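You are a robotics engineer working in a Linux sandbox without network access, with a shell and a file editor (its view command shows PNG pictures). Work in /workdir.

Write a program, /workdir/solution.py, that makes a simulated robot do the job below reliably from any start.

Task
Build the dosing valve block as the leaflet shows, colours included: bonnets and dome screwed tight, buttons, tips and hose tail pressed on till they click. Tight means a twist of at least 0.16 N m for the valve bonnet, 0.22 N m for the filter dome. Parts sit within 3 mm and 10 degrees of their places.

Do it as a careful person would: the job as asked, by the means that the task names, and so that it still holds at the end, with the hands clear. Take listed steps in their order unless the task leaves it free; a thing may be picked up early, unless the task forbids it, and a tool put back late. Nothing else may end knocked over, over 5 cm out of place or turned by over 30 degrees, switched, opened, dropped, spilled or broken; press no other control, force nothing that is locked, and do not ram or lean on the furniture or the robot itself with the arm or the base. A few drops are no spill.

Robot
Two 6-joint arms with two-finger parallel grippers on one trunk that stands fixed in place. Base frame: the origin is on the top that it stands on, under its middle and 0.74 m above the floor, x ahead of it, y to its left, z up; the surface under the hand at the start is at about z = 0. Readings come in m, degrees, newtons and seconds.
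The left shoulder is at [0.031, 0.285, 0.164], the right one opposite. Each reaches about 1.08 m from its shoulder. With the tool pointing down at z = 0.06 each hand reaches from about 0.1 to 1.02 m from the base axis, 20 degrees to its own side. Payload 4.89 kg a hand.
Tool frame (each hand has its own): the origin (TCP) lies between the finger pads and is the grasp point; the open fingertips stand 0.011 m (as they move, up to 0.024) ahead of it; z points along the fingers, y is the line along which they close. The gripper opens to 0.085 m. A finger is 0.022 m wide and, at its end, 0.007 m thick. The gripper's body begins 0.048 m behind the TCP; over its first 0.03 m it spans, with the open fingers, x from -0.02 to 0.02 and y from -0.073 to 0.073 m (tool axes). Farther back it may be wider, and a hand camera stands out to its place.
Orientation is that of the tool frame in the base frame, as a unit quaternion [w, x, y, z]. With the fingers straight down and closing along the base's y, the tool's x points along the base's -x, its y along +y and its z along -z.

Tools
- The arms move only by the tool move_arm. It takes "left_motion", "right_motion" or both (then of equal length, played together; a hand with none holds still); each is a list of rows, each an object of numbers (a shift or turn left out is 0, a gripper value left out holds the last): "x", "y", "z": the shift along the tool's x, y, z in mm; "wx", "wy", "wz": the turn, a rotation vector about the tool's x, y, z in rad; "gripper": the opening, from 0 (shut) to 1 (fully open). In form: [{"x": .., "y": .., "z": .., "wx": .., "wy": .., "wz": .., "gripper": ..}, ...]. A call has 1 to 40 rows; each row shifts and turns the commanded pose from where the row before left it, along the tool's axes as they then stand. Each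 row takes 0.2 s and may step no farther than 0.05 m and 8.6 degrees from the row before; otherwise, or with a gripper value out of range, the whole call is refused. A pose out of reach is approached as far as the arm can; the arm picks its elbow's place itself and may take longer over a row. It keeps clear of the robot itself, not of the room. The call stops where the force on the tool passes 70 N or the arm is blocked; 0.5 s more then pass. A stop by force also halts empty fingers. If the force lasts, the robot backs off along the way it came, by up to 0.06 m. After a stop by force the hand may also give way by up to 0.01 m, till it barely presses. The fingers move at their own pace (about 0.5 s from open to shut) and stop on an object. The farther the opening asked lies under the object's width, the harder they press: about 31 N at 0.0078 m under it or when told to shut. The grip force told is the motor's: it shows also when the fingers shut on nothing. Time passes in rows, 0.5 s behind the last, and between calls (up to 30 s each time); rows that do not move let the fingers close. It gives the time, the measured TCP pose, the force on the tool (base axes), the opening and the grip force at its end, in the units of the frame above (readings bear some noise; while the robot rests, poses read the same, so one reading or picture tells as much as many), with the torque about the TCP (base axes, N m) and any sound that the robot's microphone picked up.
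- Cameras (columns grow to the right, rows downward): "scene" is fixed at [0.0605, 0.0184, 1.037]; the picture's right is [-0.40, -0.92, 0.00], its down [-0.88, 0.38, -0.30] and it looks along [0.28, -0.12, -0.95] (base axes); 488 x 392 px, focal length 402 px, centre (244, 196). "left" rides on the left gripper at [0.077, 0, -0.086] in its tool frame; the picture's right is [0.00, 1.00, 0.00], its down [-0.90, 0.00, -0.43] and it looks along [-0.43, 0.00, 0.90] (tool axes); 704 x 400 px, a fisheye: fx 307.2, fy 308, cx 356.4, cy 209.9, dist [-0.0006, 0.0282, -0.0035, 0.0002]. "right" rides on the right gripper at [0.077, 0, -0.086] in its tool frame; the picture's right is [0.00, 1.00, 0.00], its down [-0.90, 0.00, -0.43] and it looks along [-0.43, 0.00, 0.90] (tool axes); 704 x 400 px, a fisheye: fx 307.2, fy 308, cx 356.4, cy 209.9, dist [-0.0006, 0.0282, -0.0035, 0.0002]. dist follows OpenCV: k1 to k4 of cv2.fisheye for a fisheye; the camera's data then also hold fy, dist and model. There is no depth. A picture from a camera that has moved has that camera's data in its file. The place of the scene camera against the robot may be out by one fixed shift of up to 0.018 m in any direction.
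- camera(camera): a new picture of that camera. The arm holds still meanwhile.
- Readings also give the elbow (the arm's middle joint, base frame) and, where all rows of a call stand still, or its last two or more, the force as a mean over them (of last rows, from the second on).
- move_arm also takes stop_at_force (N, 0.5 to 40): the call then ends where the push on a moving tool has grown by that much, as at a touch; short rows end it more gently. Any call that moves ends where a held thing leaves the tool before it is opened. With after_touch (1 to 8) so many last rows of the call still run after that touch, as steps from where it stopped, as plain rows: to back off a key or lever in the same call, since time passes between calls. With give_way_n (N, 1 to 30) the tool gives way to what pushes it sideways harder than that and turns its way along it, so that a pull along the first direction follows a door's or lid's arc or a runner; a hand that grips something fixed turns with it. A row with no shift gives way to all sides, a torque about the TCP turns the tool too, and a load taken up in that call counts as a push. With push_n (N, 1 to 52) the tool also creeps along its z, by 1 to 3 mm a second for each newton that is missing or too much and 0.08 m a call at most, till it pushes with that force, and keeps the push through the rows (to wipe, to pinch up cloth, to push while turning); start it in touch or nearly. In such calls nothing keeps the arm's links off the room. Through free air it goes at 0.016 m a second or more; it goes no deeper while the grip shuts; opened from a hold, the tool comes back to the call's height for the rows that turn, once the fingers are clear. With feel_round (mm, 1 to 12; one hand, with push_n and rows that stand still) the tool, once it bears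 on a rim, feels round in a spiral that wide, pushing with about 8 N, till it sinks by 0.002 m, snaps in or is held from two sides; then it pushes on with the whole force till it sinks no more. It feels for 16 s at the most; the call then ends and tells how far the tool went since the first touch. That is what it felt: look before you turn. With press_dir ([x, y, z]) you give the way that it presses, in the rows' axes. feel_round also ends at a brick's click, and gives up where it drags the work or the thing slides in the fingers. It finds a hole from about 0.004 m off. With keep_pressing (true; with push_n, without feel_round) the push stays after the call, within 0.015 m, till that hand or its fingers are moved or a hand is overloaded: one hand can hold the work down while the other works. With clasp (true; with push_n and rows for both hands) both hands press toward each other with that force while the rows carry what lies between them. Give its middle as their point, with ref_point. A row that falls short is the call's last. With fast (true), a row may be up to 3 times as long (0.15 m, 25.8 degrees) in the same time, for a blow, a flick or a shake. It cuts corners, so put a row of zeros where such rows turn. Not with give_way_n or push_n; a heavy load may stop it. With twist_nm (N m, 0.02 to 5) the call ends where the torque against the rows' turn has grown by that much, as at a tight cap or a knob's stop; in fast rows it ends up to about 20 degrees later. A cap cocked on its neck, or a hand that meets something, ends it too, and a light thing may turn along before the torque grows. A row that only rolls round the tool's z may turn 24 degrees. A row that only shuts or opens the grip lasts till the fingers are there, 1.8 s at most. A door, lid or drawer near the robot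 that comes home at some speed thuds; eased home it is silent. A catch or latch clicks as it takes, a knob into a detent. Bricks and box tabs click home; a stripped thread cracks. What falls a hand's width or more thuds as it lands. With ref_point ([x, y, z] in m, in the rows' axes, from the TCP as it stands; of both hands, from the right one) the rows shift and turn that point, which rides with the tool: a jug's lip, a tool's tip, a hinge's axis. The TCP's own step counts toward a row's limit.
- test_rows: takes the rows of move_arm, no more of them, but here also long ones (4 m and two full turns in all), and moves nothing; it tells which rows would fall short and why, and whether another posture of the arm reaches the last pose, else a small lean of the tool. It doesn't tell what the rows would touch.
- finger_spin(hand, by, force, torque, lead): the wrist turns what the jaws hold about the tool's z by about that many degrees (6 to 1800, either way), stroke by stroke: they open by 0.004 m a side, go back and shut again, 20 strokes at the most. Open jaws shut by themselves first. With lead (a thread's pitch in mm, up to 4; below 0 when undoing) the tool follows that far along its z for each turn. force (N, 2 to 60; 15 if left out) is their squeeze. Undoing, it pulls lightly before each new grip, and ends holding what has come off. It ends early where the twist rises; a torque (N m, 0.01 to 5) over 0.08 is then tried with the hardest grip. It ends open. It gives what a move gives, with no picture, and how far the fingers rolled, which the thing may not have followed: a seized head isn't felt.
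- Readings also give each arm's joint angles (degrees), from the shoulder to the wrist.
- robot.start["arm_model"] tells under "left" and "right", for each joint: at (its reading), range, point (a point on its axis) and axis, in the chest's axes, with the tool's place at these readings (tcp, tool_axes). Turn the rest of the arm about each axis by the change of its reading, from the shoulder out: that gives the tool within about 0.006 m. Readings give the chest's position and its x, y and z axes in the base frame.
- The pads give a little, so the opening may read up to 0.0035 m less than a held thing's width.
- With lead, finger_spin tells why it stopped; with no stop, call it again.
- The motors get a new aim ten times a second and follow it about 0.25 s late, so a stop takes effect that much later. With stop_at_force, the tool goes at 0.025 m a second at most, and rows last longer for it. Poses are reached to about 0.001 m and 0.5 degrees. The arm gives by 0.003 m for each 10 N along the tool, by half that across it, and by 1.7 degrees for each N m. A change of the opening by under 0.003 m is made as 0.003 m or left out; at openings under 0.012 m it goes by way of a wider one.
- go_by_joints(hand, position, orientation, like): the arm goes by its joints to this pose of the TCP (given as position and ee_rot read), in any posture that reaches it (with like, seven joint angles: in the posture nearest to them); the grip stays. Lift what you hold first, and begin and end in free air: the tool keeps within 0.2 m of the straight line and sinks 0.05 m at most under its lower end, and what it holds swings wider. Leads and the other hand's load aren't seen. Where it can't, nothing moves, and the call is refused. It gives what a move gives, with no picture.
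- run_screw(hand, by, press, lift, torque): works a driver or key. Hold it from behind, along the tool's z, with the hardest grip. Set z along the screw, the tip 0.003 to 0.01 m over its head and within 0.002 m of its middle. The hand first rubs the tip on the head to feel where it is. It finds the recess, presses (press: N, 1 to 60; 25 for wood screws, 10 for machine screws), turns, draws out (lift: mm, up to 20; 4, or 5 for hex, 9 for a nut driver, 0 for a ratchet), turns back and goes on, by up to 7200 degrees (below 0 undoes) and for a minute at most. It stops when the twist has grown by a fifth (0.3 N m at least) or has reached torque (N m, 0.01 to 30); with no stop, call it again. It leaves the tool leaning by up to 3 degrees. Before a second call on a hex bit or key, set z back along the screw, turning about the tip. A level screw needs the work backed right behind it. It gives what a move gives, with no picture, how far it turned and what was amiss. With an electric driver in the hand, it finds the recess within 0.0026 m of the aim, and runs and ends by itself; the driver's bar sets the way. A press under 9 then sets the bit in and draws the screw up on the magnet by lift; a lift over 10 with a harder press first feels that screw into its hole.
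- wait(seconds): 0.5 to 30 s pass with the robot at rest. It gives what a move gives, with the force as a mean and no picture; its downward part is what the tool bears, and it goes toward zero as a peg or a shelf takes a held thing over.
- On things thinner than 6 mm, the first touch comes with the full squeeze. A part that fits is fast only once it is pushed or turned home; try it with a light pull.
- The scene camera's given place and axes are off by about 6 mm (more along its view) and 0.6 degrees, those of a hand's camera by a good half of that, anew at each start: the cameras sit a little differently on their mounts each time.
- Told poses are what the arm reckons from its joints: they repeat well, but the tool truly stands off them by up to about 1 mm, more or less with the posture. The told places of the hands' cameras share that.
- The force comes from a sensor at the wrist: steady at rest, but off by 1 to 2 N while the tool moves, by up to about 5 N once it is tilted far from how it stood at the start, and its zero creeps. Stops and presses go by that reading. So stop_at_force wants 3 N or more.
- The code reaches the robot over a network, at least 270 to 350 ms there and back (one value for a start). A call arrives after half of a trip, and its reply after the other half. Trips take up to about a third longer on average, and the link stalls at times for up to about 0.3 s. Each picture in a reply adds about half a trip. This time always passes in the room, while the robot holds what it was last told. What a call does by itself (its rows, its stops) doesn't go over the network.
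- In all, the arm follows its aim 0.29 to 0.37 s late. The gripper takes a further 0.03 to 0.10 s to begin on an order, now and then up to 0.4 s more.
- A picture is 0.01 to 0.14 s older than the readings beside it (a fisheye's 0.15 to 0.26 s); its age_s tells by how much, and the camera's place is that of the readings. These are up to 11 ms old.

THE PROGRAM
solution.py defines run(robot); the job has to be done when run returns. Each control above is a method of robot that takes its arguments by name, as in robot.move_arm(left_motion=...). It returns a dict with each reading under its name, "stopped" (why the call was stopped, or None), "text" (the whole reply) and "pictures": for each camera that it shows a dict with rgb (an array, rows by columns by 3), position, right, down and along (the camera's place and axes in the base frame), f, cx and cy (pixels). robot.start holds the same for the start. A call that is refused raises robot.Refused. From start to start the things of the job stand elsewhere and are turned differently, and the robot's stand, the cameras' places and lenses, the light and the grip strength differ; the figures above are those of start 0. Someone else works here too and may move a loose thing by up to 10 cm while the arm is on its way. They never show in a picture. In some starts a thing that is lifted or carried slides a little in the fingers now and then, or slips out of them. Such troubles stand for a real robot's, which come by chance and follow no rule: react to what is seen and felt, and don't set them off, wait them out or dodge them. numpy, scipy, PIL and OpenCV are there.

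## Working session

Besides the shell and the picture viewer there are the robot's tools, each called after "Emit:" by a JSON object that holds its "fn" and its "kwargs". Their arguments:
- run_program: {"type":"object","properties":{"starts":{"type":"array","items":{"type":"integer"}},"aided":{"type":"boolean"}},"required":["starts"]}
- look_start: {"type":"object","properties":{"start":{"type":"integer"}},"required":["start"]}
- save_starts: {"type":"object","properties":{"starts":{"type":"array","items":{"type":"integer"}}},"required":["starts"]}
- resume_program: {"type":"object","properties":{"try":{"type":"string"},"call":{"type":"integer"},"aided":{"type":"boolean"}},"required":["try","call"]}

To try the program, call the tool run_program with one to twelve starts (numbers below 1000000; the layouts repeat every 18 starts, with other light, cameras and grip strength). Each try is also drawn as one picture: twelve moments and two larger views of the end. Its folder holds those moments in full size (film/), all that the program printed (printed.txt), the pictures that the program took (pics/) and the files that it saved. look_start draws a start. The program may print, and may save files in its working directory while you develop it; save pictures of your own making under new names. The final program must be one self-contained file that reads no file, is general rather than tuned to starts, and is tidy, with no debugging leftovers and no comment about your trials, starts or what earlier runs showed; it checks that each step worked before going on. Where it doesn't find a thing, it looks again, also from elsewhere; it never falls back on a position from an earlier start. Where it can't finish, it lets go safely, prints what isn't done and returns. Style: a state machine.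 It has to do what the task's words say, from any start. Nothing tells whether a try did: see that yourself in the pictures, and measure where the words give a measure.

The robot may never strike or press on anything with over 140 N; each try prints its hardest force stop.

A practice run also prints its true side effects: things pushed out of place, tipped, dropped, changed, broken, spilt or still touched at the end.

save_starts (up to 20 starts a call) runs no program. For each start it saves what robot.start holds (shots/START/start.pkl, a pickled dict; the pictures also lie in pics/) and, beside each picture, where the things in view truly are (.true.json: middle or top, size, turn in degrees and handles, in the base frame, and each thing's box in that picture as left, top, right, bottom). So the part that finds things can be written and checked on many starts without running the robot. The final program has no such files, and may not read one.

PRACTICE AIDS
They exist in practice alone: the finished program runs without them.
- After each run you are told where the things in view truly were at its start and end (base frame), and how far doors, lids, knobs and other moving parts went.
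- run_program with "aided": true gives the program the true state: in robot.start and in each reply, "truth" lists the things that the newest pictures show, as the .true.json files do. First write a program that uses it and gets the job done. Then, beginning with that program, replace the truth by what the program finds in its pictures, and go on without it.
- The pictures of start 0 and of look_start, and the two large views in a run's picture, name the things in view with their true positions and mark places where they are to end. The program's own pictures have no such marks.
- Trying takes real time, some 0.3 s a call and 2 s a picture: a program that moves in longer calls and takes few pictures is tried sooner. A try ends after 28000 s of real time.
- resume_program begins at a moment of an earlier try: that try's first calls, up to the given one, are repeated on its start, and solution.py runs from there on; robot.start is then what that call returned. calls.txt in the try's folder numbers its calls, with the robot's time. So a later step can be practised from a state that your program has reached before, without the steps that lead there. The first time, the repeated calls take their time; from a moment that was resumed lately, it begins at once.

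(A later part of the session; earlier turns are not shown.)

Emit:
{"fn": "run_program", "kwargs": {"starts": [4,5,6,7,8,10,11,12,13,14,15,16], "aided": true}}

```text
start 4: the program ran to its end; ended at 1547 s after 628 calls; force stops 0; side effects: dv tip1 is still touched; picture: runs/012_start4/film.png
truly, at the start (base frame, m): valve seat middle [0.305, 0.215, 0.016], turned -90.0 degrees; blue valve stem middle [0.355, 0.226, 0.045], turned 158.0 degrees; valve spring middle [0.463, 0.27, 0.019], turned -105.0 degrees; white nozzle middle [0.426, 0.229, 0.027], turned 38.0 degrees; valve seat middle [0.135, -0.209, 0.007], turned 128.0 degrees; red valve stem middle [0.465, -0.205, 0.045], turned -90.0 degrees; valve spring middle [0.465, -0.275, 0.019], turned -90.0 degrees; black nozzle middle [0.385, -0.205, 0.027], turned -90.0 degrees; inlet filter middle [0.168, -0.042, 0.021], turned 160.0 degrees; bowl gasket middle [0.255, -0.065, 0.019], turned -90.0 degrees; valve bonnet middle [0.553, 0.309, 0.02], turned 13.0 degrees; blue valve button middle [0.275, 0.305, 0.017], turned -90.0 degrees; yellow metering tip middle [0.255, 0.145, 0.026], turned -90.0 degrees; valve bonnet middle [0.365, -0.295, 0.035], turned -90.0 degrees; red valve button middle [0.275, -0.295, 0.017], turned -90.0 degrees; purple metering tip middle [0.223, -0.208, 0.016], turned -118.0 degrees
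truly, at the end (base frame, m): blue valve stem middle [0.424, 0.005, 0.079], turned 158.0 degrees; white nozzle middle [0.373, 0.005, 0.044], turned -25.0 degrees; black nozzle middle [0.372, -0.085, 0.044], turned -103.0 degrees; inlet filter middle [0.425, 0.096, 0.074], turned 146.0 degrees; bowl gasket middle [0.425, 0.096, 0.045], turned -14.0 degrees; valve bonnet middle [0.425, -0.085, 0.071], turned -40.0 degrees; blue valve button middle [0.424, 0.005, 0.114], turned -90.0 degrees; yellow metering tip middle [0.373, 0.005, 0.066], turned -91.0 degrees; valve bonnet middle [0.425, 0.005, 0.071], turned -83.0 degrees; red valve button middle [0.425, -0.084, 0.114], turned -90.0 degrees; purple metering tip middle [0.374, -0.084, 0.071], turned 140.0 degrees; filter dome middle [0.424, 0.095, 0.076], turned -97.0 degrees; hose tail middle [0.372, 0.095, 0.054], turned -90.0 degrees; valve block middle [0.405, 0.005, 0.035], turned -90.0 degrees; dosing kit board middle [0.35, 0.005, 0.011], turned -90.0 degrees; leaflet middle [0.618, -0.038, 0.133], turned -90.0 degrees
); state=state()
                                                           ~~~~~^^
  File "SRC", line 1895, in press
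  File "SRC", line 324, in push
  File "SRC", line 291, in play
  File "/workdir/dev.py", line 28, in g
    r=f(**kw); s._note(name,kw,r); return r
           ~~~~~~~~~~~~^^
Refused: 56 is not a number from 1 to 52

done 17 t1546 cpu76 7:check 7:check 8:check 13:approach 13:inspect 13:search 17:check 17:check 17:check 17:check

start 5: the program ran to its end; ended at 1435 s after 579 calls; force stops 0; side effects: none; picture: runs/012_start5/film.png
truly, at the start (base frame, m): valve seat middle [0.305, 0.115, 0.016], turned -90.0 degrees; blue valve stem middle [0.491, -0.075, 0.045], turned 40.0 degrees; valve spring middle [0.497, 0.083, 0.019], turned -153.0 degrees; white nozzle middle [0.419, 0.206, 0.027], turned 165.0 degrees; valve seat middle [0.196, -0.22, 0.016], turned 63.0 degrees; red valve stem middle [0.465, -0.305, 0.045], turned -90.0 degrees; valve spring middle [0.465, -0.375, 0.019], turned -90.0 degrees; black nozzle middle [0.385, -0.305, 0.027], turned -90.0 degrees; inlet filter middle [0.321, -0.235, 0.03], turned -167.0 degrees; bowl gasket middle [0.255, -0.165, 0.019], turned -90.0 degrees; valve bonnet middle [0.553, 0.174, 0.02], turned -123.0 degrees; blue valve button middle [0.275, 0.205, 0.017], turned -90.0 degrees; yellow metering tip middle [0.255, 0.045, 0.026], turned -90.0 degrees; valve bonnet middle [0.365, -0.395, 0.035], turned -90.0 degrees; red valve button middle [0.275, -0.395, 0.017], turned -90.0 degrees; purple metering tip middle [0.179, -0.138, 0.007], turned 138.0 degrees
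truly, at the end (base frame, m): blue valve stem middle [0.424, -0.095, 0.079], turned 40.0 degrees; white nozzle middle [0.372, -0.095, 0.044], turned 157.0 degrees; black nozzle middle [0.373, -0.185, 0.044], turned -92.0 degrees; inlet filter middle [0.424, -0.005, 0.074], turned -167.0 degrees; bowl gasket middle [0.424, -0.004, 0.045], turned -15.0 degrees; valve bonnet middle [0.424, -0.185, 0.071], turned 106.0 degrees; blue valve button middle [0.424, -0.095, 0.114], turned -90.0 degrees; yellow metering tip middle [0.372, -0.095, 0.066], turned -90.0 degrees; valve bonnet middle [0.424, -0.095, 0.071], turned -82.0 degrees; red valve button middle [0.425, -0.185, 0.114], turned -90.0 degrees; purple metering tip middle [0.373, -0.185, 0.066], turned -96.0 degrees; filter dome middle [0.424, -0.005, 0.076], turned -98.0 degrees; hose tail middle [0.372, -0.005, 0.054], turned -90.0 degrees; orange team shirt middle [0.404, -0.657, 0.05], its own corners (two of the hem, then the upper outer ends) [[0.486, -0.678, 0.002], [0.452, -0.662, 0.001], [0.502, -0.565, 0.011], [0.47, -0.613, 0.001]], the middle of its top edge [0.387, -0.672, 0.1], 12% lying open; table football ball middle [0.385, 0.355, 0.022], turned 90.0 degrees
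done 18 t1435 cpu102 7:inspect 7:search 10:lost 10:search 10:inspect 10:search 13:approach

start 6: the program ran to its end; ended at 1325 s after 519 calls; force stops 0; side effects: none; picture: runs/012_start6/film.png
truly, at the start (base frame, m): valve seat middle [0.305, 0.115, 0.016], turned -90.0 degrees; blue valve stem middle [0.425, 0.205, 0.045], turned -175.0 degrees; valve spring middle [0.355, 0.148, 0.019], turned 92.0 degrees; white nozzle middle [0.487, 0.145, 0.027], turned -90.0 degrees; valve seat middle [0.188, -0.317, 0.012], turned -170.0 degrees; red valve stem middle [0.465, -0.305, 0.045], turned -90.0 degrees; valve spring middle [0.465, -0.375, 0.019], turned -90.0 degrees; black nozzle middle [0.385, -0.305, 0.027], turned -90.0 degrees; inlet filter middle [0.319, -0.264, 0.03], turned -73.0 degrees; bowl gasket middle [0.255, -0.165, 0.019], turned -90.0 degrees; valve bonnet middle [0.442, 0.097, 0.029], turned -51.0 degrees; blue valve button middle [0.275, 0.205, 0.017], turned -90.0 degrees; yellow metering tip middle [0.255, 0.045, 0.026], turned -90.0 degrees; valve bonnet middle [0.365, -0.395, 0.035], turned -90.0 degrees; red valve button middle [0.275, -0.395, 0.017], turned -90.0 degrees; purple metering tip middle [0.169, -0.264, 0.007], turned 21.0 degrees
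truly, at the end (base frame, m): blue valve stem middle [0.425, -0.096, 0.079], turned -175.0 degrees; white nozzle middle [0.373, -0.095, 0.044], turned -90.0 degrees; black nozzle middle [0.373, -0.185, 0.044], turned -90.0 degrees; inlet filter middle [0.425, -0.005, 0.074], turned -73.0 degrees; bowl gasket middle [0.424, -0.005, 0.045], turned -165.0 degrees; valve bonnet middle [0.424, -0.185, 0.071], turned 57.0 degrees; blue valve button middle [0.425, -0.096, 0.114], turned -90.0 degrees; yellow metering tip middle [0.373, -0.095, 0.066], turned -90.0 degrees; valve bonnet middle [0.424, -0.095, 0.071], turned -82.0 degrees; red valve button middle [0.424, -0.185, 0.114], turned -90.0 degrees; purple metering tip middle [0.373, -0.185, 0.066], turned -180.0 degrees; filter dome middle [0.424, -0.005, 0.076], turned -100.0 degrees; hose tail middle [0.372, -0.005, 0.054], turned -90.0 degrees; orange team shirt middle [0.404, -0.657, 0.05], its own corners (two of the hem, then the upper outer ends) [[0.486, -0.678, 0.002], [0.452, -0.662, 0.001], [0.502, -0.565, 0.011], [0.47, -0.613, 0.001]], the middle of its top edge [0.387, -0.672, 0.1], 12% lying open; table football ball middle [0.385, 0.355, 0.022], turned 90.0 degrees
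done 18 t1325 cpu64 8:check

start 7: the program ran to its end; ended at 1494 s after 582 calls; force stops 0; side effects: none; picture: runs/012_start7/film.png
truly, at the start (base frame, m): blue valve stem middle [0.444, -0.094, 0.045], turned -158.0 degrees; valve spring middle [0.427, 0.132, 0.019], turned -105.0 degrees; white nozzle middle [0.311, 0.147, 0.027], turned 21.0 degrees; valve seat middle [0.276, -0.277, 0.016], turned -179.0 degrees; red valve stem middle [0.415, -0.305, 0.045], turned -90.0 degrees; valve spring middle [0.415, -0.375, 0.019], turned -90.0 degrees; black nozzle middle [0.335, -0.305, 0.027], turned -90.0 degrees; inlet filter middle [0.151, -0.163, 0.03], turned 172.0 degrees; bowl gasket middle [0.205, -0.165, 0.019], turned -90.0 degrees; valve bonnet middle [0.498, 0.149, 0.019], turned -64.0 degrees; blue valve button middle [0.225, 0.205, 0.017], turned -90.0 degrees; valve bonnet middle [0.315, -0.395, 0.035], turned -90.0 degrees; filter dome middle [0.385, 0.255, 0.037], turned -90.0 degrees; leaflet middle [0.573, -0.088, 0.133], turned -89.0 degrees; table football ball middle [0.335, 0.355, 0.022], turned 90.0 degrees
truly, at the end (base frame, m): blue valve stem middle [0.374, -0.095, 0.079], turned -158.0 degrees; white nozzle middle [0.323, -0.095, 0.044], turned 21.0 degrees; black nozzle middle [0.323, -0.185, 0.044], turned -99.0 degrees; inlet filter middle [0.374, -0.005, 0.074], turned 172.0 degrees; bowl gasket middle [0.374, -0.005, 0.045], turned -14.0 degrees; valve bonnet middle [0.374, -0.185, 0.071], turned -5.0 degrees; blue valve button middle [0.374, -0.095, 0.114], turned -90.0 degrees; yellow metering tip middle [0.323, -0.095, 0.066], turned -90.0 degrees; valve bonnet middle [0.374, -0.095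, 0.071], turned -83.0 degrees; red valve button middle [0.374, -0.185, 0.114], turned -90.0 degrees; purple metering tip middle [0.323, -0.185, 0.066], turned 97.0 degrees; filter dome middle [0.374, -0.005, 0.076], turned -99.0 degrees; hose tail middle [0.322, -0.005, 0.054], turned -90.0 degrees; orange team shirt middle [0.354, -0.657, 0.05], its own corners (two of the hem, then the upper outer ends) [[0.436, -0.678, 0.002], [0.402, -0.662, 0.001], [0.452, -0.565, 0.011], [0.42, -0.613, 0.001]], the middle of its top edge [0.337, -0.672, 0.1], 12% lying open; table football ball middle [0.335, 0.355, 0.022], turned 90.0 degrees
done 18 t1494 cpu90 17:pick 17:pick 17:pick 17:pick

start 8: the program ran to its end; ended at 1625 s after 642 calls; force stops 0; side effects: none; picture: runs/012_start8/film.png
truly, at the start (base frame, m): valve seat middle [0.255, 0.215, 0.016], turned -90.0 degrees; blue valve stem middle [0.361, 0.198, 0.045], turned 32.0 degrees; valve spring middle [0.316, 0.262, 0.019], turned -109.0 degrees; white nozzle middle [0.32, 0.188, 0.027], turned -16.0 degrees; valve seat middle [0.266, 0.009, 0.016], turned -17.0 degrees; red valve stem middle [0.415, -0.205, 0.045], turned -90.0 degrees; valve spring middle [0.415, -0.275, 0.019], turned -90.0 degrees; black nozzle middle [0.335, -0.205, 0.027], turned -90.0 degrees; inlet filter middle [0.266, -0.09, 0.03], turned 26.0 degrees; bowl gasket middle [0.205, -0.065, 0.019], turned -90.0 degrees; valve bonnet middle [0.456, 0.244, 0.028], turned -63.0 degrees; blue valve button middle [0.225, 0.305, 0.017], turned -90.0 degrees; yellow metering tip middle [0.205, 0.145, 0.026], turned -90.0 degrees; valve bonnet middle [0.315, -0.295, 0.035], turned -90.0 degrees; red valve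 button middle [0.225, -0.295, 0.017], turned -90.0 degrees; purple metering tip middle [0.128, -0.037, 0.007], turned -13.0 degrees
truly, at the end (base frame, m): blue valve stem middle [0.375, 0.005, 0.079], turned 32.0 degrees; white nozzle middle [0.323, 0.005, 0.044], turned -17.0 degrees; red valve stem middle [0.374, -0.085, 0.079], turned -90.0 degrees; black nozzle middle [0.323, -0.085, 0.044], turned -90.0 degrees; inlet filter middle [0.374, 0.095, 0.074], turned 27.0 degrees; bowl gasket middle [0.374, 0.095, 0.045], turned -18.0 degrees; valve bonnet middle [0.374, -0.085, 0.071], turned -52.0 degrees; blue valve button middle [0.375, 0.005, 0.114], turned -75.0 degrees; yellow metering tip middle [0.323, 0.005, 0.066], turned -90.0 degrees; valve bonnet middle [0.374, 0.005, 0.071], turned -81.0 degrees; red valve button middle [0.374, -0.085, 0.114], turned -90.0 degrees; purple metering tip middle [0.323, -0.085, 0.066], turned 163.0 degrees; filter dome middle [0.374, 0.095, 0.076], turned -98.0 degrees; hose tail middle [0.322, 0.095, 0.054], turned -90.0 degrees; orange team shirt middle [0.354, -0.557, 0.05], its own corners (two of the hem, then the upper outer ends) [[0.436, -0.578, 0.002], [0.402, -0.562, 0.001], [0.452, -0.465, 0.011], [0.42, -0.513, 0.001]], the middle of its top edge [0.337, -0.572, 0.1], 12% lying open; table football ball middle [0.335, 0.455, 0.022], turned 90.0 degrees
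done 18 t1625 cpu137 8:inspect 8:search 8:search 8:inspect 8:search 8:search 8:inspect 8:search 8:search 10:inspect 10:search

start 10: the program ran to its end; ended at 1587 s after 638 calls; force stops 0; side effects: none; picture: runs/012_start10/film.png
truly, at the start (base frame, m): valve seat middle [0.305, 0.215, 0.016], turned -90.0 degrees; blue valve stem middle [0.492, 0.086, 0.045], turned -128.0 degrees; valve spring middle [0.372, 0.196, 0.019], turned -159.0 degrees; white nozzle middle [0.555, 0.3, 0.018], turned 137.0 degrees; valve seat middle [0.124, -0.217, 0.007], turned -159.0 degrees; red valve stem middle [0.465, -0.205, 0.045], turned -90.0 degrees; valve spring middle [0.465, -0.275, 0.019], turned -90.0 degrees; black nozzle middle [0.385, -0.205, 0.027], turned -90.0 degrees; inlet filter middle [0.245, -0.239, 0.03], turned 87.0 degrees; bowl gasket middle [0.255, -0.065, 0.019], turned -90.0 degrees; valve bonnet middle [0.402, 0.276, 0.029], turned -124.0 degrees; blue valve button middle [0.275, 0.305, 0.017], turned -90.0 degrees; yellow metering tip middle [0.255, 0.145, 0.026], turned -90.0 degrees; valve bonnet middle [0.365, -0.295, 0.035], turned -90.0 degrees; red valve button middle [0.275, -0.295, 0.017], turned -90.0 degrees; purple metering tip middle [0.232, -0.172, 0.016], turned 110.0 degrees
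truly, at the end (base frame, m): blue valve stem middle [0.424, 0.005, 0.079], turned -128.0 degrees; white nozzle middle [0.372, 0.005, 0.044], turned 139.0 degrees; black nozzle middle [0.372, -0.085, 0.044], turned -66.0 degrees; inlet filter middle [0.424, 0.095, 0.074], turned 87.0 degrees; bowl gasket middle [0.425, 0.095, 0.045], turned -18.0 degrees; valve bonnet middle [0.424, -0.085, 0.071], turned 14.0 degrees; blue valve button middle [0.424, 0.005, 0.114], turned -90.0 degrees; yellow metering tip middle [0.372, 0.005, 0.066], turned -80.0 degrees; valve bonnet middle [0.424, 0.005, 0.071], turned -83.0 degrees; red valve button middle [0.424, -0.085, 0.114], turned -90.0 degrees; purple metering tip middle [0.372, -0.085, 0.067], turned 153.0 degrees; filter dome middle [0.424, 0.095, 0.076], turned -97.0 degrees; hose tail middle [0.372, 0.095, 0.054], turned -90.0 degrees; orange team shirt middle [0.404, -0.557, 0.05], its own corners (two of the hem, then the upper outer ends) [[0.486, -0.578, 0.002], [0.452, -0.562, 0.001], [0.502, -0.465, 0.011], [0.47, -0.513, 0.001]], the middle of its top edge [0.387, -0.572, 0.1], 12% lying open; table football ball middle [0.385, 0.455, 0.022], turned 90.0 degrees
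done 18 t1587 cpu61 0:check 0:check 0:check 8:check 10:approach 16:lost 16:search 17:check 17:check 17:search

start 11: the program ran to its end; ended at 1847 s after 750 calls; force stops 0; side effects: none; picture: runs/012_start11/film.png
truly, at the start (base frame, m): valve seat middle [0.305, 0.115, 0.016], turned -90.0 degrees; blue valve stem middle [0.415, 0.084, 0.045], turned -55.0 degrees; valve spring middle [0.489, 0.135, 0.019], turned 37.0 degrees; white nozzle middle [0.542, 0.199, 0.018], turned -31.0 degrees; valve seat middle [0.276, -0.342, 0.016], turned -36.0 degrees; red valve stem middle [0.465, -0.305, 0.045], turned -90.0 degrees; valve spring middle [0.465, -0.375, 0.019], turned -90.0 degrees; black nozzle middle [0.385, -0.305, 0.027], turned -90.0 degrees; inlet filter middle [0.173, -0.166, 0.01], turned 91.0 degrees; bowl gasket middle [0.255, -0.165, 0.019], turned -90.0 degrees; valve bonnet middle [0.381, 0.147, 0.029], turned 1.0 degrees; blue valve button middle [0.275, 0.205, 0.017], turned -90.0 degrees; yellow metering tip middle [0.255, 0.045, 0.026], turned -90.0 degrees; valve bonnet middle [0.365, -0.395, 0.035], turned -90.0 degrees; red valve button middle [0.275, -0.395, 0.017], turned -90.0 degrees; purple metering tip middle [0.185, -0.22, 0.008], turned 166.0 degrees
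truly, at the end (base frame, m): blue valve stem middle [0.425, -0.096, 0.079], turned -56.0 degrees; white nozzle middle [0.373, -0.095, 0.044], turned -30.0 degrees; black nozzle middle [0.372, -0.185, 0.044], turned -117.0 degrees; inlet filter middle [0.425, -0.005, 0.074], turned 35.0 degrees; bowl gasket middle [0.425, -0.005, 0.045], turned -166.0 degrees; valve bonnet middle [0.424, -0.095, 0.071], turned -161.0 degrees; blue valve button middle [0.425, -0.096, 0.114], turned -90.0 degrees; yellow metering tip middle [0.373, -0.095, 0.066], turned -90.0 degrees; valve bonnet middle [0.424, -0.185, 0.071], turned -93.0 degrees; red valve button middle [0.424, -0.185, 0.114], turned -90.0 degrees; purple metering tip middle [0.373, -0.185, 0.067], turned 34.0 degrees; filter dome middle [0.425, -0.005, 0.076], turned -99.0 degrees; hose tail middle [0.373, -0.005, 0.054], turned -90.0 degrees; orange team shirt middle [0.404, -0.657, 0.05], its own corners (two of the hem, then the upper outer ends) [[0.486, -0.678, 0.002], [0.452, -0.662, 0.001], [0.502, -0.565, 0.011], [0.47, -0.613, 0.001]], the middle of its top edge [0.387, -0.672, 0.1], 12% lying open; table football ball middle [0.385, 0.355, 0.022], turned 90.0 degrees
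done 18 t1847 cpu107 9:approach 9:inspect 9:plan 9:shove 9:plan 9:shove 10:search 17:plan 17:shove 17:pick 17:pick 17:check 17:check 17:check

start 12: the program ran to its end; ended at 1344 s after 506 calls; force stops 0; side effects: none; picture: runs/012_start12/film.png
truly, at the start (base frame, m): valve seat middle [0.305, 0.115, 0.016], turned -90.0 degrees; blue valve stem middle [0.534, 0.135, 0.036], turned 159.0 degrees; valve spring middle [0.477, 0.132, 0.019], turned 64.0 degrees; white nozzle middle [0.361, 0.115, 0.027], turned 139.0 degrees; valve seat middle [0.199, -0.315, 0.016], turned 96.0 degrees; red valve stem middle [0.465, -0.305, 0.045], turned -90.0 degrees; valve spring middle [0.465, -0.375, 0.019], turned -90.0 degrees; black nozzle middle [0.385, -0.305, 0.027], turned -90.0 degrees; inlet filter middle [0.33, -0.275, 0.03], turned -58.0 degrees; bowl gasket middle [0.255, -0.165, 0.019], turned -90.0 degrees; valve bonnet middle [0.539, 0.199, 0.02], turned 50.0 degrees; blue valve button middle [0.275, 0.205, 0.017], turned -90.0 degrees; yellow metering tip middle [0.255, 0.045, 0.026], turned -90.0 degrees; valve bonnet middle [0.365, -0.395, 0.035], turned -90.0 degrees; red valve button middle [0.275, -0.395, 0.017], turned -90.0 degrees; purple metering tip middle [0.21, -0.281, 0.016], turned 167.0 degrees
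truly, at the end (base frame, m): blue valve stem middle [0.424, -0.096, 0.079], turned 159.0 degrees; white nozzle middle [0.373, -0.095, 0.044], turned 140.0 degrees; black nozzle middle [0.372, -0.185, 0.044], turned -77.0 degrees; inlet filter middle [0.424, -0.005, 0.074], turned -58.0 degrees; bowl gasket middle [0.425, -0.005, 0.045], turned -20.0 degrees; valve bonnet middle [0.424, -0.185, 0.071], turned -147.0 degrees; blue valve button middle [0.424, -0.096, 0.114], turned -90.0 degrees; yellow metering tip middle [0.373, -0.095, 0.066], turned -90.0 degrees; valve bonnet middle [0.424, -0.095, 0.071], turned -84.0 degrees; red valve button middle [0.424, -0.185, 0.114], turned -90.0 degrees; purple metering tip middle [0.372, -0.185, 0.066], turned 171.0 degrees; filter dome middle [0.424, -0.005, 0.076], turned -101.0 degrees; hose tail middle [0.372, -0.005, 0.054], turned -77.0 degrees; orange team shirt middle [0.404, -0.657, 0.05], its own corners (two of the hem, then the upper outer ends) [[0.486, -0.678, 0.002], [0.452, -0.662, 0.001], [0.502, -0.565, 0.011], [0.47, -0.613, 0.001]], the middle of its top edge [0.387, -0.672, 0.1], 12% lying open; table football ball middle [0.385, 0.355, 0.022], turned 90.0 degrees
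done 18 t1344 cpu57 1:approach

start 13: the program ran to its end; ended at 727 s after 388 calls; force stops 0; side effects: none; picture: runs/012_start13/film.png
truly, at the start (base frame, m): valve seat middle [0.255, 0.115, 0.016], turned -90.0 degrees; blue valve stem middle [0.442, -0.076, 0.045], turned 150.0 degrees; valve spring middle [0.436, 0.197, 0.019], turned 61.0 degrees; white nozzle middle [0.31, 0.092, 0.027], turned 144.0 degrees; valve seat middle [0.278, -0.336, 0.016], turned -155.0 degrees; red valve stem middle [0.415, -0.305, 0.045], turned -90.0 degrees; valve spring middle [0.415, -0.375, 0.019], turned -90.0 degrees; black nozzle middle [0.335, -0.305, 0.027], turned -90.0 degrees; inlet filter middle [0.268, -0.083, 0.03], turned 158.0 degrees; bowl gasket middle [0.205, -0.165, 0.019], turned -90.0 degrees; valve bonnet middle [0.34, 0.178, 0.029], turned 35.0 degrees; blue valve button middle [0.225, 0.205, 0.017], turned -90.0 degrees; yellow metering tip middle [0.205, 0.045, 0.026], turned -90.0 degrees; valve bonnet middle [0.315, -0.395, 0.035], turned -90.0 degrees; red valve button middle [0.225, -0.395, 0.017], turned -90.0 degrees; filter dome middle [0.385, 0.255, 0.037], turned -90.0 degrees
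truly, at the end (base frame, m): valve seat middle [0.255, 0.117, 0.016], turned -90.0 degrees; blue valve stem middle [0.442, -0.074, 0.045], turned 150.0 degrees; valve spring middle [0.437, 0.199, 0.019], turned 60.0 degrees; white nozzle middle [0.31, 0.094, 0.027], turned 144.0 degrees; valve seat middle [0.277, -0.334, 0.016], turned -155.0 degrees; red valve stem middle [0.414, -0.303, 0.045], turned -90.0 degrees; valve spring middle [0.414, -0.373, 0.019], turned -90.0 degrees; black nozzle middle [0.334, -0.303, 0.027], turned -90.0 degrees; inlet filter middle [0.268, -0.081, 0.03], turned 158.0 degrees; bowl gasket middle [0.388, -0.003, 0.058], turned -139.0 degrees; valve bonnet middle [0.355, 0.161, 0.029], turned -53.0 degrees; blue valve button middle [0.226, 0.208, 0.017], turned -90.0 degrees; valve bonnet middle [0.314, -0.393, 0.035], turned -90.0 degrees; red valve button middle [0.224, -0.392, 0.017], turned -90.0 degrees; purple metering tip middle [0.128, -0.317, 0.007], turned -166.0 degrees; filter dome middle [0.386, 0.257, 0.037], turned -90.0 degrees
Not done: gasket (left), seat (middle), seat (right), filter (left), blue stem (middle), red stem (right), spring (middle), spring (right), dome (left), bonnet (middle), bonnet (right), blue button (middle), red button (right), white nozzle (middle), black nozzle (right), hose tail (left), yellow tip (middle), purple tip (right)
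done 0 t727 cpu95 0:approach 0:approach 0:approach 0:pick 0:approach 0:check 0:check 0:check 0:check 0:search 0:search 0:search 0:search 0:search

start 14: the program ran to its end; ended at 1468 s after 590 calls; force stops 0; side effects: none; picture: runs/012_start14/film.png
truly, at the start (base frame, m): valve seat middle [0.305, 0.115, 0.016], turned -90.0 degrees; blue valve stem middle [0.529, 0.151, 0.036], turned 79.0 degrees; valve spring middle [0.368, 0.126, 0.019], turned -114.0 degrees; white nozzle middle [0.537, 0.193, 0.018], turned -99.0 degrees; valve seat middle [0.25, -0.103, 0.016], turned 55.0 degrees; red valve stem middle [0.465, -0.305, 0.045], turned -90.0 degrees; valve spring middle [0.465, -0.375, 0.019], turned -90.0 degrees; black nozzle middle [0.385, -0.305, 0.027], turned -90.0 degrees; inlet filter middle [0.152, -0.201, 0.021], turned 78.0 degrees; bowl gasket middle [0.255, -0.165, 0.019], turned -90.0 degrees; valve bonnet middle [0.428, 0.106, 0.028], turned -37.0 degrees; blue valve button middle [0.275, 0.205, 0.017], turned -90.0 degrees; yellow metering tip middle [0.255, 0.045, 0.026], turned -90.0 degrees; valve bonnet middle [0.365, -0.395, 0.035], turned -90.0 degrees; red valve button middle [0.275, -0.395, 0.017], turned -90.0 degrees; purple metering tip middle [0.183, -0.267, 0.007], turned -65.0 degrees
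truly, at the end (base frame, m): blue valve stem middle [0.425, -0.095, 0.079], turned 79.0 degrees; white nozzle middle [0.373, -0.094, 0.044], turned -100.0 degrees; black nozzle middle [0.373, -0.185, 0.044], turned -89.0 degrees; inlet filter middle [0.425, -0.005, 0.074], turned 78.0 degrees; bowl gasket middle [0.425, -0.005, 0.045], turned -15.0 degrees; valve bonnet middle [0.424, -0.185, 0.071], turned 34.0 degrees; blue valve button middle [0.425, -0.095, 0.114], turned -90.0 degrees; yellow metering tip middle [0.373, -0.094, 0.066], turned -90.0 degrees; valve bonnet middle [0.425, -0.095, 0.071], turned -83.0 degrees; red valve button middle [0.424, -0.185, 0.114], turned -90.0 degrees; purple metering tip middle [0.373, -0.185, 0.066], turned -171.0 degrees; filter dome middle [0.425, -0.005, 0.076], turned -103.0 degrees; hose tail middle [0.373, -0.005, 0.054], turned -90.0 degrees; orange team shirt middle [0.404, -0.657, 0.05], its own corners (two of the hem, then the upper outer ends) [[0.486, -0.678, 0.002], [0.452, -0.662, 0.001], [0.502, -0.565, 0.011], [0.47, -0.613, 0.001]], the middle of its top edge [0.387, -0.672, 0.1], 12% lying open; table football ball middle [0.385, 0.355, 0.022], turned 90.0 degrees
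done 18 t1468 cpu81 7:pick 7:inspect 7:search 8:check 17:pick 17:pick 17:plan 17:shove

start 15: the program ran to its end; ended at 1519 s after 641 calls; force stops 0; side effects: none; picture: runs/012_start15/film.png
truly, at the start (base frame, m): valve seat middle [0.305, 0.115, 0.016], turned -90.0 degrees; blue valve stem middle [0.537, 0.16, 0.036], turned -4.0 degrees; valve spring middle [0.45, 0.109, 0.019], turned 56.0 degrees; white nozzle middle [0.49, 0.185, 0.027], turned 27.0 degrees; valve seat middle [0.08, -0.264, 0.007], turned 151.0 degrees; red valve stem middle [0.465, -0.305, 0.045], turned -90.0 degrees; valve spring middle [0.465, -0.375, 0.019], turned -90.0 degrees; black nozzle middle [0.385, -0.305, 0.027], turned -90.0 degrees; inlet filter middle [0.203, -0.092, 0.03], turned -127.0 degrees; bowl gasket middle [0.255, -0.165, 0.019], turned -90.0 degrees; valve bonnet middle [0.394, 0.153, 0.029], turned 48.0 degrees; blue valve button middle [0.275, 0.205, 0.017], turned -90.0 degrees; yellow metering tip middle [0.255, 0.045, 0.026], turned -90.0 degrees; valve bonnet middle [0.365, -0.395, 0.035], turned -90.0 degrees; red valve button middle [0.275, -0.395, 0.017], turned -90.0 degrees; purple metering tip middle [0.297, -0.334, 0.016], turned -38.0 degrees
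truly, at the end (base frame, m): blue valve stem middle [0.424, -0.096, 0.079], turned -4.0 degrees; white nozzle middle [0.373, -0.095, 0.044], turned 30.0 degrees; black nozzle middle [0.372, -0.185, 0.044], turned -101.0 degrees; inlet filter middle [0.425, -0.006, 0.074], turned -127.0 degrees; bowl gasket middle [0.425, -0.005, 0.045], turned -14.0 degrees; valve bonnet middle [0.424, -0.185, 0.071], turned 172.0 degrees; blue valve button middle [0.424, -0.096, 0.114], turned -82.0 degrees; yellow metering tip middle [0.373, -0.095, 0.066], turned -89.0 degrees; valve bonnet middle [0.424, -0.095, 0.071], turned -82.0 degrees; red valve button middle [0.424, -0.185, 0.114], turned -90.0 degrees; purple metering tip middle [0.372, -0.185, 0.066], turned 140.0 degrees; filter dome middle [0.425, -0.005, 0.076], turned -100.0 degrees; hose tail middle [0.373, -0.005, 0.054], turned -117.0 degrees; orange team shirt middle [0.404, -0.657, 0.05], its own corners (two of the hem, then the upper outer ends) [[0.486, -0.678, 0.002], [0.452, -0.662, 0.001], [0.502, -0.565, 0.011], [0.47, -0.613, 0.001]], the middle of its top edge [0.387, -0.672, 0.1], 12% lying open; table football ball middle [0.385, 0.355, 0.022], turned 90.0 degrees
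done 18 t1519 cpu75 11:lost 11:search 15:lost 15:search 17:approach 17:inspect 17:search 17:check 17:check 17:check 17:check

start 16: the program ran to its end; ended at 1351 s after 522 calls; force stops 0; side effects: none; picture: runs/012_start16/film.png
truly, at the start (base frame, m): valve seat middle [0.305, 0.115, 0.016], turned -90.0 degrees; blue valve stem middle [0.351, 0.204, 0.045], turned -52.0 degrees; valve spring middle [0.489, 0.054, 0.019], turned 54.0 degrees; white nozzle middle [0.39, 0.149, 0.027], turned -172.0 degrees; valve seat middle [0.302, -0.244, 0.016], turned -132.0 degrees; red valve stem middle [0.465, -0.305, 0.045], turned -90.0 degrees; valve spring middle [0.465, -0.375, 0.019], turned -90.0 degrees; black nozzle middle [0.385, -0.305, 0.027], turned -90.0 degrees; inlet filter middle [0.232, -0.111, 0.03], turned -54.0 degrees; bowl gasket middle [0.255, -0.165, 0.019], turned -90.0 degrees; valve bonnet middle [0.537, 0.141, 0.019], turned -42.0 degrees; blue valve button middle [0.275, 0.205, 0.017], turned -90.0 degrees; yellow metering tip middle [0.255, 0.045, 0.026], turned -90.0 degrees; valve bonnet middle [0.365, -0.395, 0.035], turned -90.0 degrees; red valve button middle [0.275, -0.395, 0.017], turned -90.0 degrees; purple metering tip middle [0.346, -0.274, 0.016], turned 61.0 degrees
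truly, at the end (base frame, m): blue valve stem middle [0.424, -0.095, 0.079], turned -35.0 degrees; white nozzle middle [0.373, -0.095, 0.044], turned -172.0 degrees; black nozzle middle [0.372, -0.184, 0.044], turned -90.0 degrees; inlet filter middle [0.424, -0.005, 0.074], turned -54.0 degrees; bowl gasket middle [0.425, -0.005, 0.045], turned -18.0 degrees; valve bonnet middle [0.424, -0.185, 0.071], turned -66.0 degrees; blue valve button middle [0.424, -0.095, 0.114], turned -90.0 degrees; yellow metering tip middle [0.373, -0.095, 0.066], turned -67.0 degrees; valve bonnet middle [0.424, -0.095, 0.071], turned -82.0 degrees; red valve button middle [0.424, -0.185, 0.114], turned -90.0 degrees; purple metering tip middle [0.372, -0.184, 0.066], turned 180.0 degrees; filter dome middle [0.424, -0.005, 0.076], turned -99.0 degrees; hose tail middle [0.372, -0.005, 0.054], turned -90.0 degrees; orange team shirt middle [0.404, -0.657, 0.05], its own corners (two of the hem, then the upper outer ends) [[0.486, -0.678, 0.002], [0.452, -0.662, 0.001], [0.502, -0.565, 0.011], [0.47, -0.613, 0.001]], the middle of its top edge [0.387, -0.672, 0.1], 12% lying open; table football ball middle [0.385, 0.355, 0.022], turned 90.0 degrees
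done 18 t1351 cpu64 16:lost 16:search
```

```bash
cd /workdir; python sm.py 012_start4 012_start13 012_start10 | cut -c1-2300
```

```text
===== 012_start4
#191 spring (right) : INSP examine [464.6 -274.8 19.] l2.6 h163 s1.20 snug 0.39 n2 cpu3.3 PLAN right [464.4 -274.8 41.] h0 t0.0 open 26 > [425.9 -85.4 119.7] h0 t2.5 APPR follow [464.3 -275.6 18.9] l2.6 h163 s0.49 d[-0.3 -0.8 -0.] snug 0.44 PICK CARR AIM in_hand spring d[0.4 -0.2 0.1] turn[0.1 0 0.] s1.04 snug 0.40 INSE CHEC at [0 0.2 2.3] lean 0.9 s0.55 snug 0.46 CHEC at [0.3 0.4 2.1] lean 1.6 s0.54 snug 0.41 PLAN right [425.5 -84.9 105.8] h15 t0.0 open 26 > [425.2 -85.3 119.7] h0 t0.2 APPR follow [426.5 -85.3 83.7] l1.6 h-81 s0.61 d[1. -0.5 0.] snug 0.45 PICK CARR AIM in_hand spring d[0.6 -0.1 0.2] turn[0 0 -0.] s1.42 snug 0.36 INSE CHEC at [0 0.5 1.4] lean 0.7 s0.55 snug 0.46
#248 dome (left) : INSP examine [434.7 354.5 36.6] l0.0 h142 s1.21 snug 0.51 n2 PLAN left [434.7 354.5 62.1] h0 t0.0 open 51 > [425.1 94.6 109.1] h0 t0.0 APPR follow [434.4 354.5 36.6] l0.0 h167 s0.00 d[-0.3 0 -0.] snug 0.59 PICK CARR AIM in_hand dome d[-0.1 -0.1 0.1] turn[0 -0.4 -0.] s1.26 snug 0.54 INSE SCRE CHEC at [0 0.1 2.6] lean 1.5 s0.51 snug 0.32 CHEC at [0 0.4 -0.8] lean 0.7 s0.66 snug 0.44
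#404 white nozzle (middle) : PLAN left [425.8 228.3 54.5] h0 t0.0 open 34 > [372.7 4.8 80.5] h0 t0.0 APPR follow [426.3 228.4 26.2] l0.0 h126 s0.02 d[0.5 0.1 0.] snug 0.28 INSP examine CHOO SEAR survey white nozzle [449.2 313.1 20.5] l93.3 h-73 s1.02 cpu3.3 CHOO INSP examine [448.8 313.4 20.4] l92.9 h-73 s1.12 snug 0.44 n3 cpu3.5 PLAN left [455.4 291.5 34.2] h-73 t45.0 open 34 > [357.8 4.8 74.3] h0 t-47.9 APPR follow [448.9 313.1 20.4] l92.9 h-74 s1.23 d[0.1 -0.3 -0.] snug 0.75 PICK CARR AIM in_hand nozzle d[-0.6 -0.1 0.9] turn[0 -2.8 -0.] s0.34 snug 0.67 INSE CHEC at [0 0.4 -0.] lean 0.6 s1.07 snug 0.67
===== 012_start13
#153 gasket (left) : PLAN right [217. -165.2 42.9] h-75 t0.0 open 21 > [372.3 7. 86.8] h0 t-0.0 APPR follow [199.4 -163.1 19.7] l0.0 h-72 s1.36 d[-1.5 6.4 -0.1] snug 0.57 PLAN right [183.3 -158.8 42.9] h75 t0.0 open 21 > [372.3 7. 86.8] h0 t0.0 APPR follow [204.3 -165.7 19.7] l0.0 h-80 s0.32 d[4.9 -2.6 -0.] snug 0.26 PLAN right [221. -165.7 42.9] h-90 t0.0 open 21 > [372.3 7. 86.8] h0 t-0.0 APPR follow [200 -161.8 19.6] l0.0 h-91 s1.35 d[-4.3 3.9 -0.1] snug 0.55 PLAN right [216.1 -157.5 42.8] h-75 t0.0 open 21 > [372.3 7. 86.8] h0 t-0.0 APPR follow [199.6 -163. 19.6] l0.0 h-88 s1.33 d[-0.4 -1.2 -0.] snug 0.60 PICK INSP examine [190.8 -152.7 11.3] l10.2 h178 s0.80 snug 0.40 n2 PLAN right [189.5 -136. 34.5] h-2 t-5.0 open 21 > [374.4 7. 86.8] h0 t5.2 APPR follow [193.9 -155.3 11.3] l10.2 h178 s1.34 d[3. -2.5 0.] snug 0.55 PLAN right [192.6 -138.5 34.5] h-2 t-5.0 open 21 > [374.4 7. 86.7] h0 t5.2 APPR follow [193.8 -155.4 11.4] l10.2 h177 s1.34 d[-0.1 -0.1 0.] snug 0.55 PICK CARR AIM in_hand gasket d[-0.1 0 0.] turn[0 0 -0.] s0.04 snug 0.19 INSE TAMP CHEC at None CHEC at None TAMP CHEC at None TAMP CHEC at None SEAR survey CHOO SEAR survey yellow tip [201.5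 42.8 26.5] l0.0 h109 s1.38 red button [220.2 -397.2 18.] l0.0 h22 s1.35 blue button [222.6 202.5 17.] l0.0 h-134 s1.34 green seat [273.3 -337.9 16.5] l0.0 h-131 s1.26 white bonnet [310.6 -397.4 34.9] l0.0 h23 s1.22 white nozzle [307.2 89.3 27.1] l0.0 h10 s1.20 green seat [252.8 112.6 15.6] l0.0 h-153 s1.19 blue stem [439.4 -78.8 44.6] l0.0 h52 s1.17 brass hose tail [201.5 -37. 34.1] l0.0 h74 s1.05 red stem [411.1 -307.9 44.6] l0.0 h11 s1.04 teal filter [263.8 -85.5 29.6] l0.0 h-168 s1.00 black nozzle [330.7 -307.4 26.5] l0.0 h-16 s0.93 steel spring [434.9 194.2 18.7] l0.0 h61 s0.81 black dome [383.1 252.5 36.6] l0.0 h20 s0.81 white bonnet [352.8 155.9 28.9] l91.5 h35 s0.86 purple tip [124.1 -321.8 7.8] l90.1 h-164 s0.82 steel spring [410.2 -377.1 18.6] l0.0 h37 s0.67 cpu18.3 CHOO SEAR survey red button [220 -396.9 18.] l0.0 h10 s1.36 blue button [222.8 202.4 16.5] l0.0 h-77 s1.33 green seat [273.3 -338.1 16.3] l0.0 h51 s1.27 yellow tip [202.7 42.9 25.6] l0.0 h-77 s1.26 white bonnet [310.5 -397.8 35.] l1.2 h63 s1
===== 012_start10
#51 gasket (left) : PLAN right [270.2 -61. 40.1] h-75 t0.0 open 21 > [424.5 111.6 87.1] h0 t-0.0 APPR follow [254.7 -65.6 16.9] l0.0 h7 s1.33 d[0.6 -0.2 0.] snug 0.67 PICK CARR AIM in_hand gasket d[-0.9 0 -0.1] turn[0 0.2 -0.] s0.99 snug 0.34 INSE TAMP CHEC at [0 -0.1 6.7] lean 1.0 s0.95 snug 0.32 CHEC at [0 0 6.8] lean 1.3 s0.86 snug 0.26 TAMP CHEC at [0 0.2 7.5] lean 0.6 s0.80 snug 0.29 TAMP CHEC at [0.1 0.1 0.2] lean 2.4 s1.15 snug 0.60
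#273 dome (left) : PLAN left [433.8 354.5 62.4] h0 t0.0 open 51 > [424.1 94.9 109.4] h0 t0.0 APPR follow [434.6 355. 36.9] l0.0 h-130 s0.00 d[0.8 0.6 -0.] snug 0.60 PICK CARR AIM in_hand dome d[-0.2 0 0.1] turn[-0.1 -0.4 0.] s1.23 snug 0.46 INSE SCRE CHEC at [0 0 7.3] lean 0.7 s0.50 snug 0.29 CHEC at [-0.1 0.4 -0.2] lean 0.7 s0.52 snug 0.40
#332 bonnet (right) : INSP examine [421.4 259.8 29.1] l91.0 h-133 s0.79 snug 0.28 n3 cpu2.9 PLAN left [404.1 241.3 36.5] h-133 t60.0 open 51 > [397.4 291.6 60.1] h-120 t-31.0 STAGED APPR <TEST  row 4 (row 4: the arm would meet the robot's body; short by> PLAN left [403.8 241. 38.7] h-133 t50.0 open 51 > [398.5 293.5 60.6] h-120 t-41.0 STAGED APPR follow [420.1 260.3 29.] l91.0 h-130 s1.02 d[-1.3 0.5 -0.] snug 0.52 PICK CARR AIM in_hand bonnet d[0.7 0 0.4] turn[0 -0.4 0.] s0.69 snug 0.31 SET_ INSP examine [391.9 284. 35.] l0.0 h90 s1.21 snug 0.55 n2 PLAN left [391.9 284. 62.3] h-15 t0.0 open 51 > [424.6 -85.2 106.3] h0 t0.0 APPR follow [391.6 283.6 34.9] l0.0 h113 s1.22 d[-0.3 -0.3 -0.] snug 0.63 PICK CARR AIM in_hand bonnet d[-0.1 -0.1 0.1] turn[0.1 0.1 0.] s1.07 snug 0.54 INSE SCRE CHEC at [0 -0.4 -0.] lean 0.8 s1.02 snug 0.65
#487 yellow tip (middle) : PLAN left [254.2 145. 46.5] h0 t0.0 open 25 > [371.9 4.7 94.8] h0 t0.0 APPR follow [254.7 145.2 24.6] l0.0 h114 s1.21 d[0.5 0.2 0.] snug 0.40 PICK CARR <the held thing left the tool > LOST SEAR survey yellow tip [255. 144.3 24.] l0.0 h103 s1.32 CHOO PLAN left [255. 144.3 45.8] h0 t0.0 open 25 > [371.9 4.7 94.8] h0 t0.0 APPR follow [255.1 144.8 24.] l0.0 h76 s1.27 d[0.1 0.5 0.] snug 0.40 PICK CARR AIM in_hand tip d[-0.4 0.1 -0.1] turn[0 0.2 -0.] s0.92 snug 0.43 INSE CHEC at [0 0 -0.5] lean 1.0 s1.42 snug 0.48
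#526 purple tip (right) : INSP <TEST  row 5, 6, 7, 8 (row 5: the arm would meet the other arm; sh> examine [227.7 -173.7 16.1] l89.4 h110 s1.10 snug 0.55 n3 cpu3.5 PLAN right [223.9 -163.3 33.7] h110 t50.0 open 25 > [354.2 -85. 84.2] h0 t-39.4 APPR follow [228. -174.1 16.1] l89.4 h110 s1.08 d[0.4 -0.3 0.] snug 0.57 PICK CARR AIM in_hand tip d[-0.3 -0.1 -0.1] turn[0 0 -0.] s0.69 snug 0.48 INSE <feel_r> PRES CHEC at None CHEC at None at [0.2 0.5 -0.3] lean 2.0 s1.10 snug 0.53 SEAR survey purple tip [329.2 -77.8 16.] l86.1 h-1 s0.83 CHOO INSP examine [329.6 -77.9 16.] l89.3 h-2 s1.38 snug 0.61 n3 cpu3.5 PLAN right [324.9 -77.7 36.6] h-2 t0.0 open 25 > [280 -73.4 36.2] h-30 t0.7 STAGED APPR follow [329.4 -78. 16.] l89.3 h-2 s1.36 d[-0.3 -0.2 -0.] snug 0.69 PICK CARR AIM in_hand tip d[-0.1 0 -0.] turn[0 0.1 -0.] s0.83 snug 0.56 SET_ INSP examine [280.2 -77.4 16.] l89.9 h-30 s1.36 snug 0.60 n3 cpu3.3 PLAN right [292.9 -84.6 35.4] h-30 t40.0 open 25 > [352.5 -85.3 87.5] h0 t-49.9 APPR follow [279.8 -77.4 16.] l89.9 h-29 s1.09 d[-0.4 0 0.] snug 0.59 PICK CARR AIM in_hand tip d[0.1 0 0.] turn[0 -0.1 -0.] s0.56 snug 0.58 INSE CHEC at [-0.2 0 -0.9] lean 1.3 s1.08 snug 0.42
```

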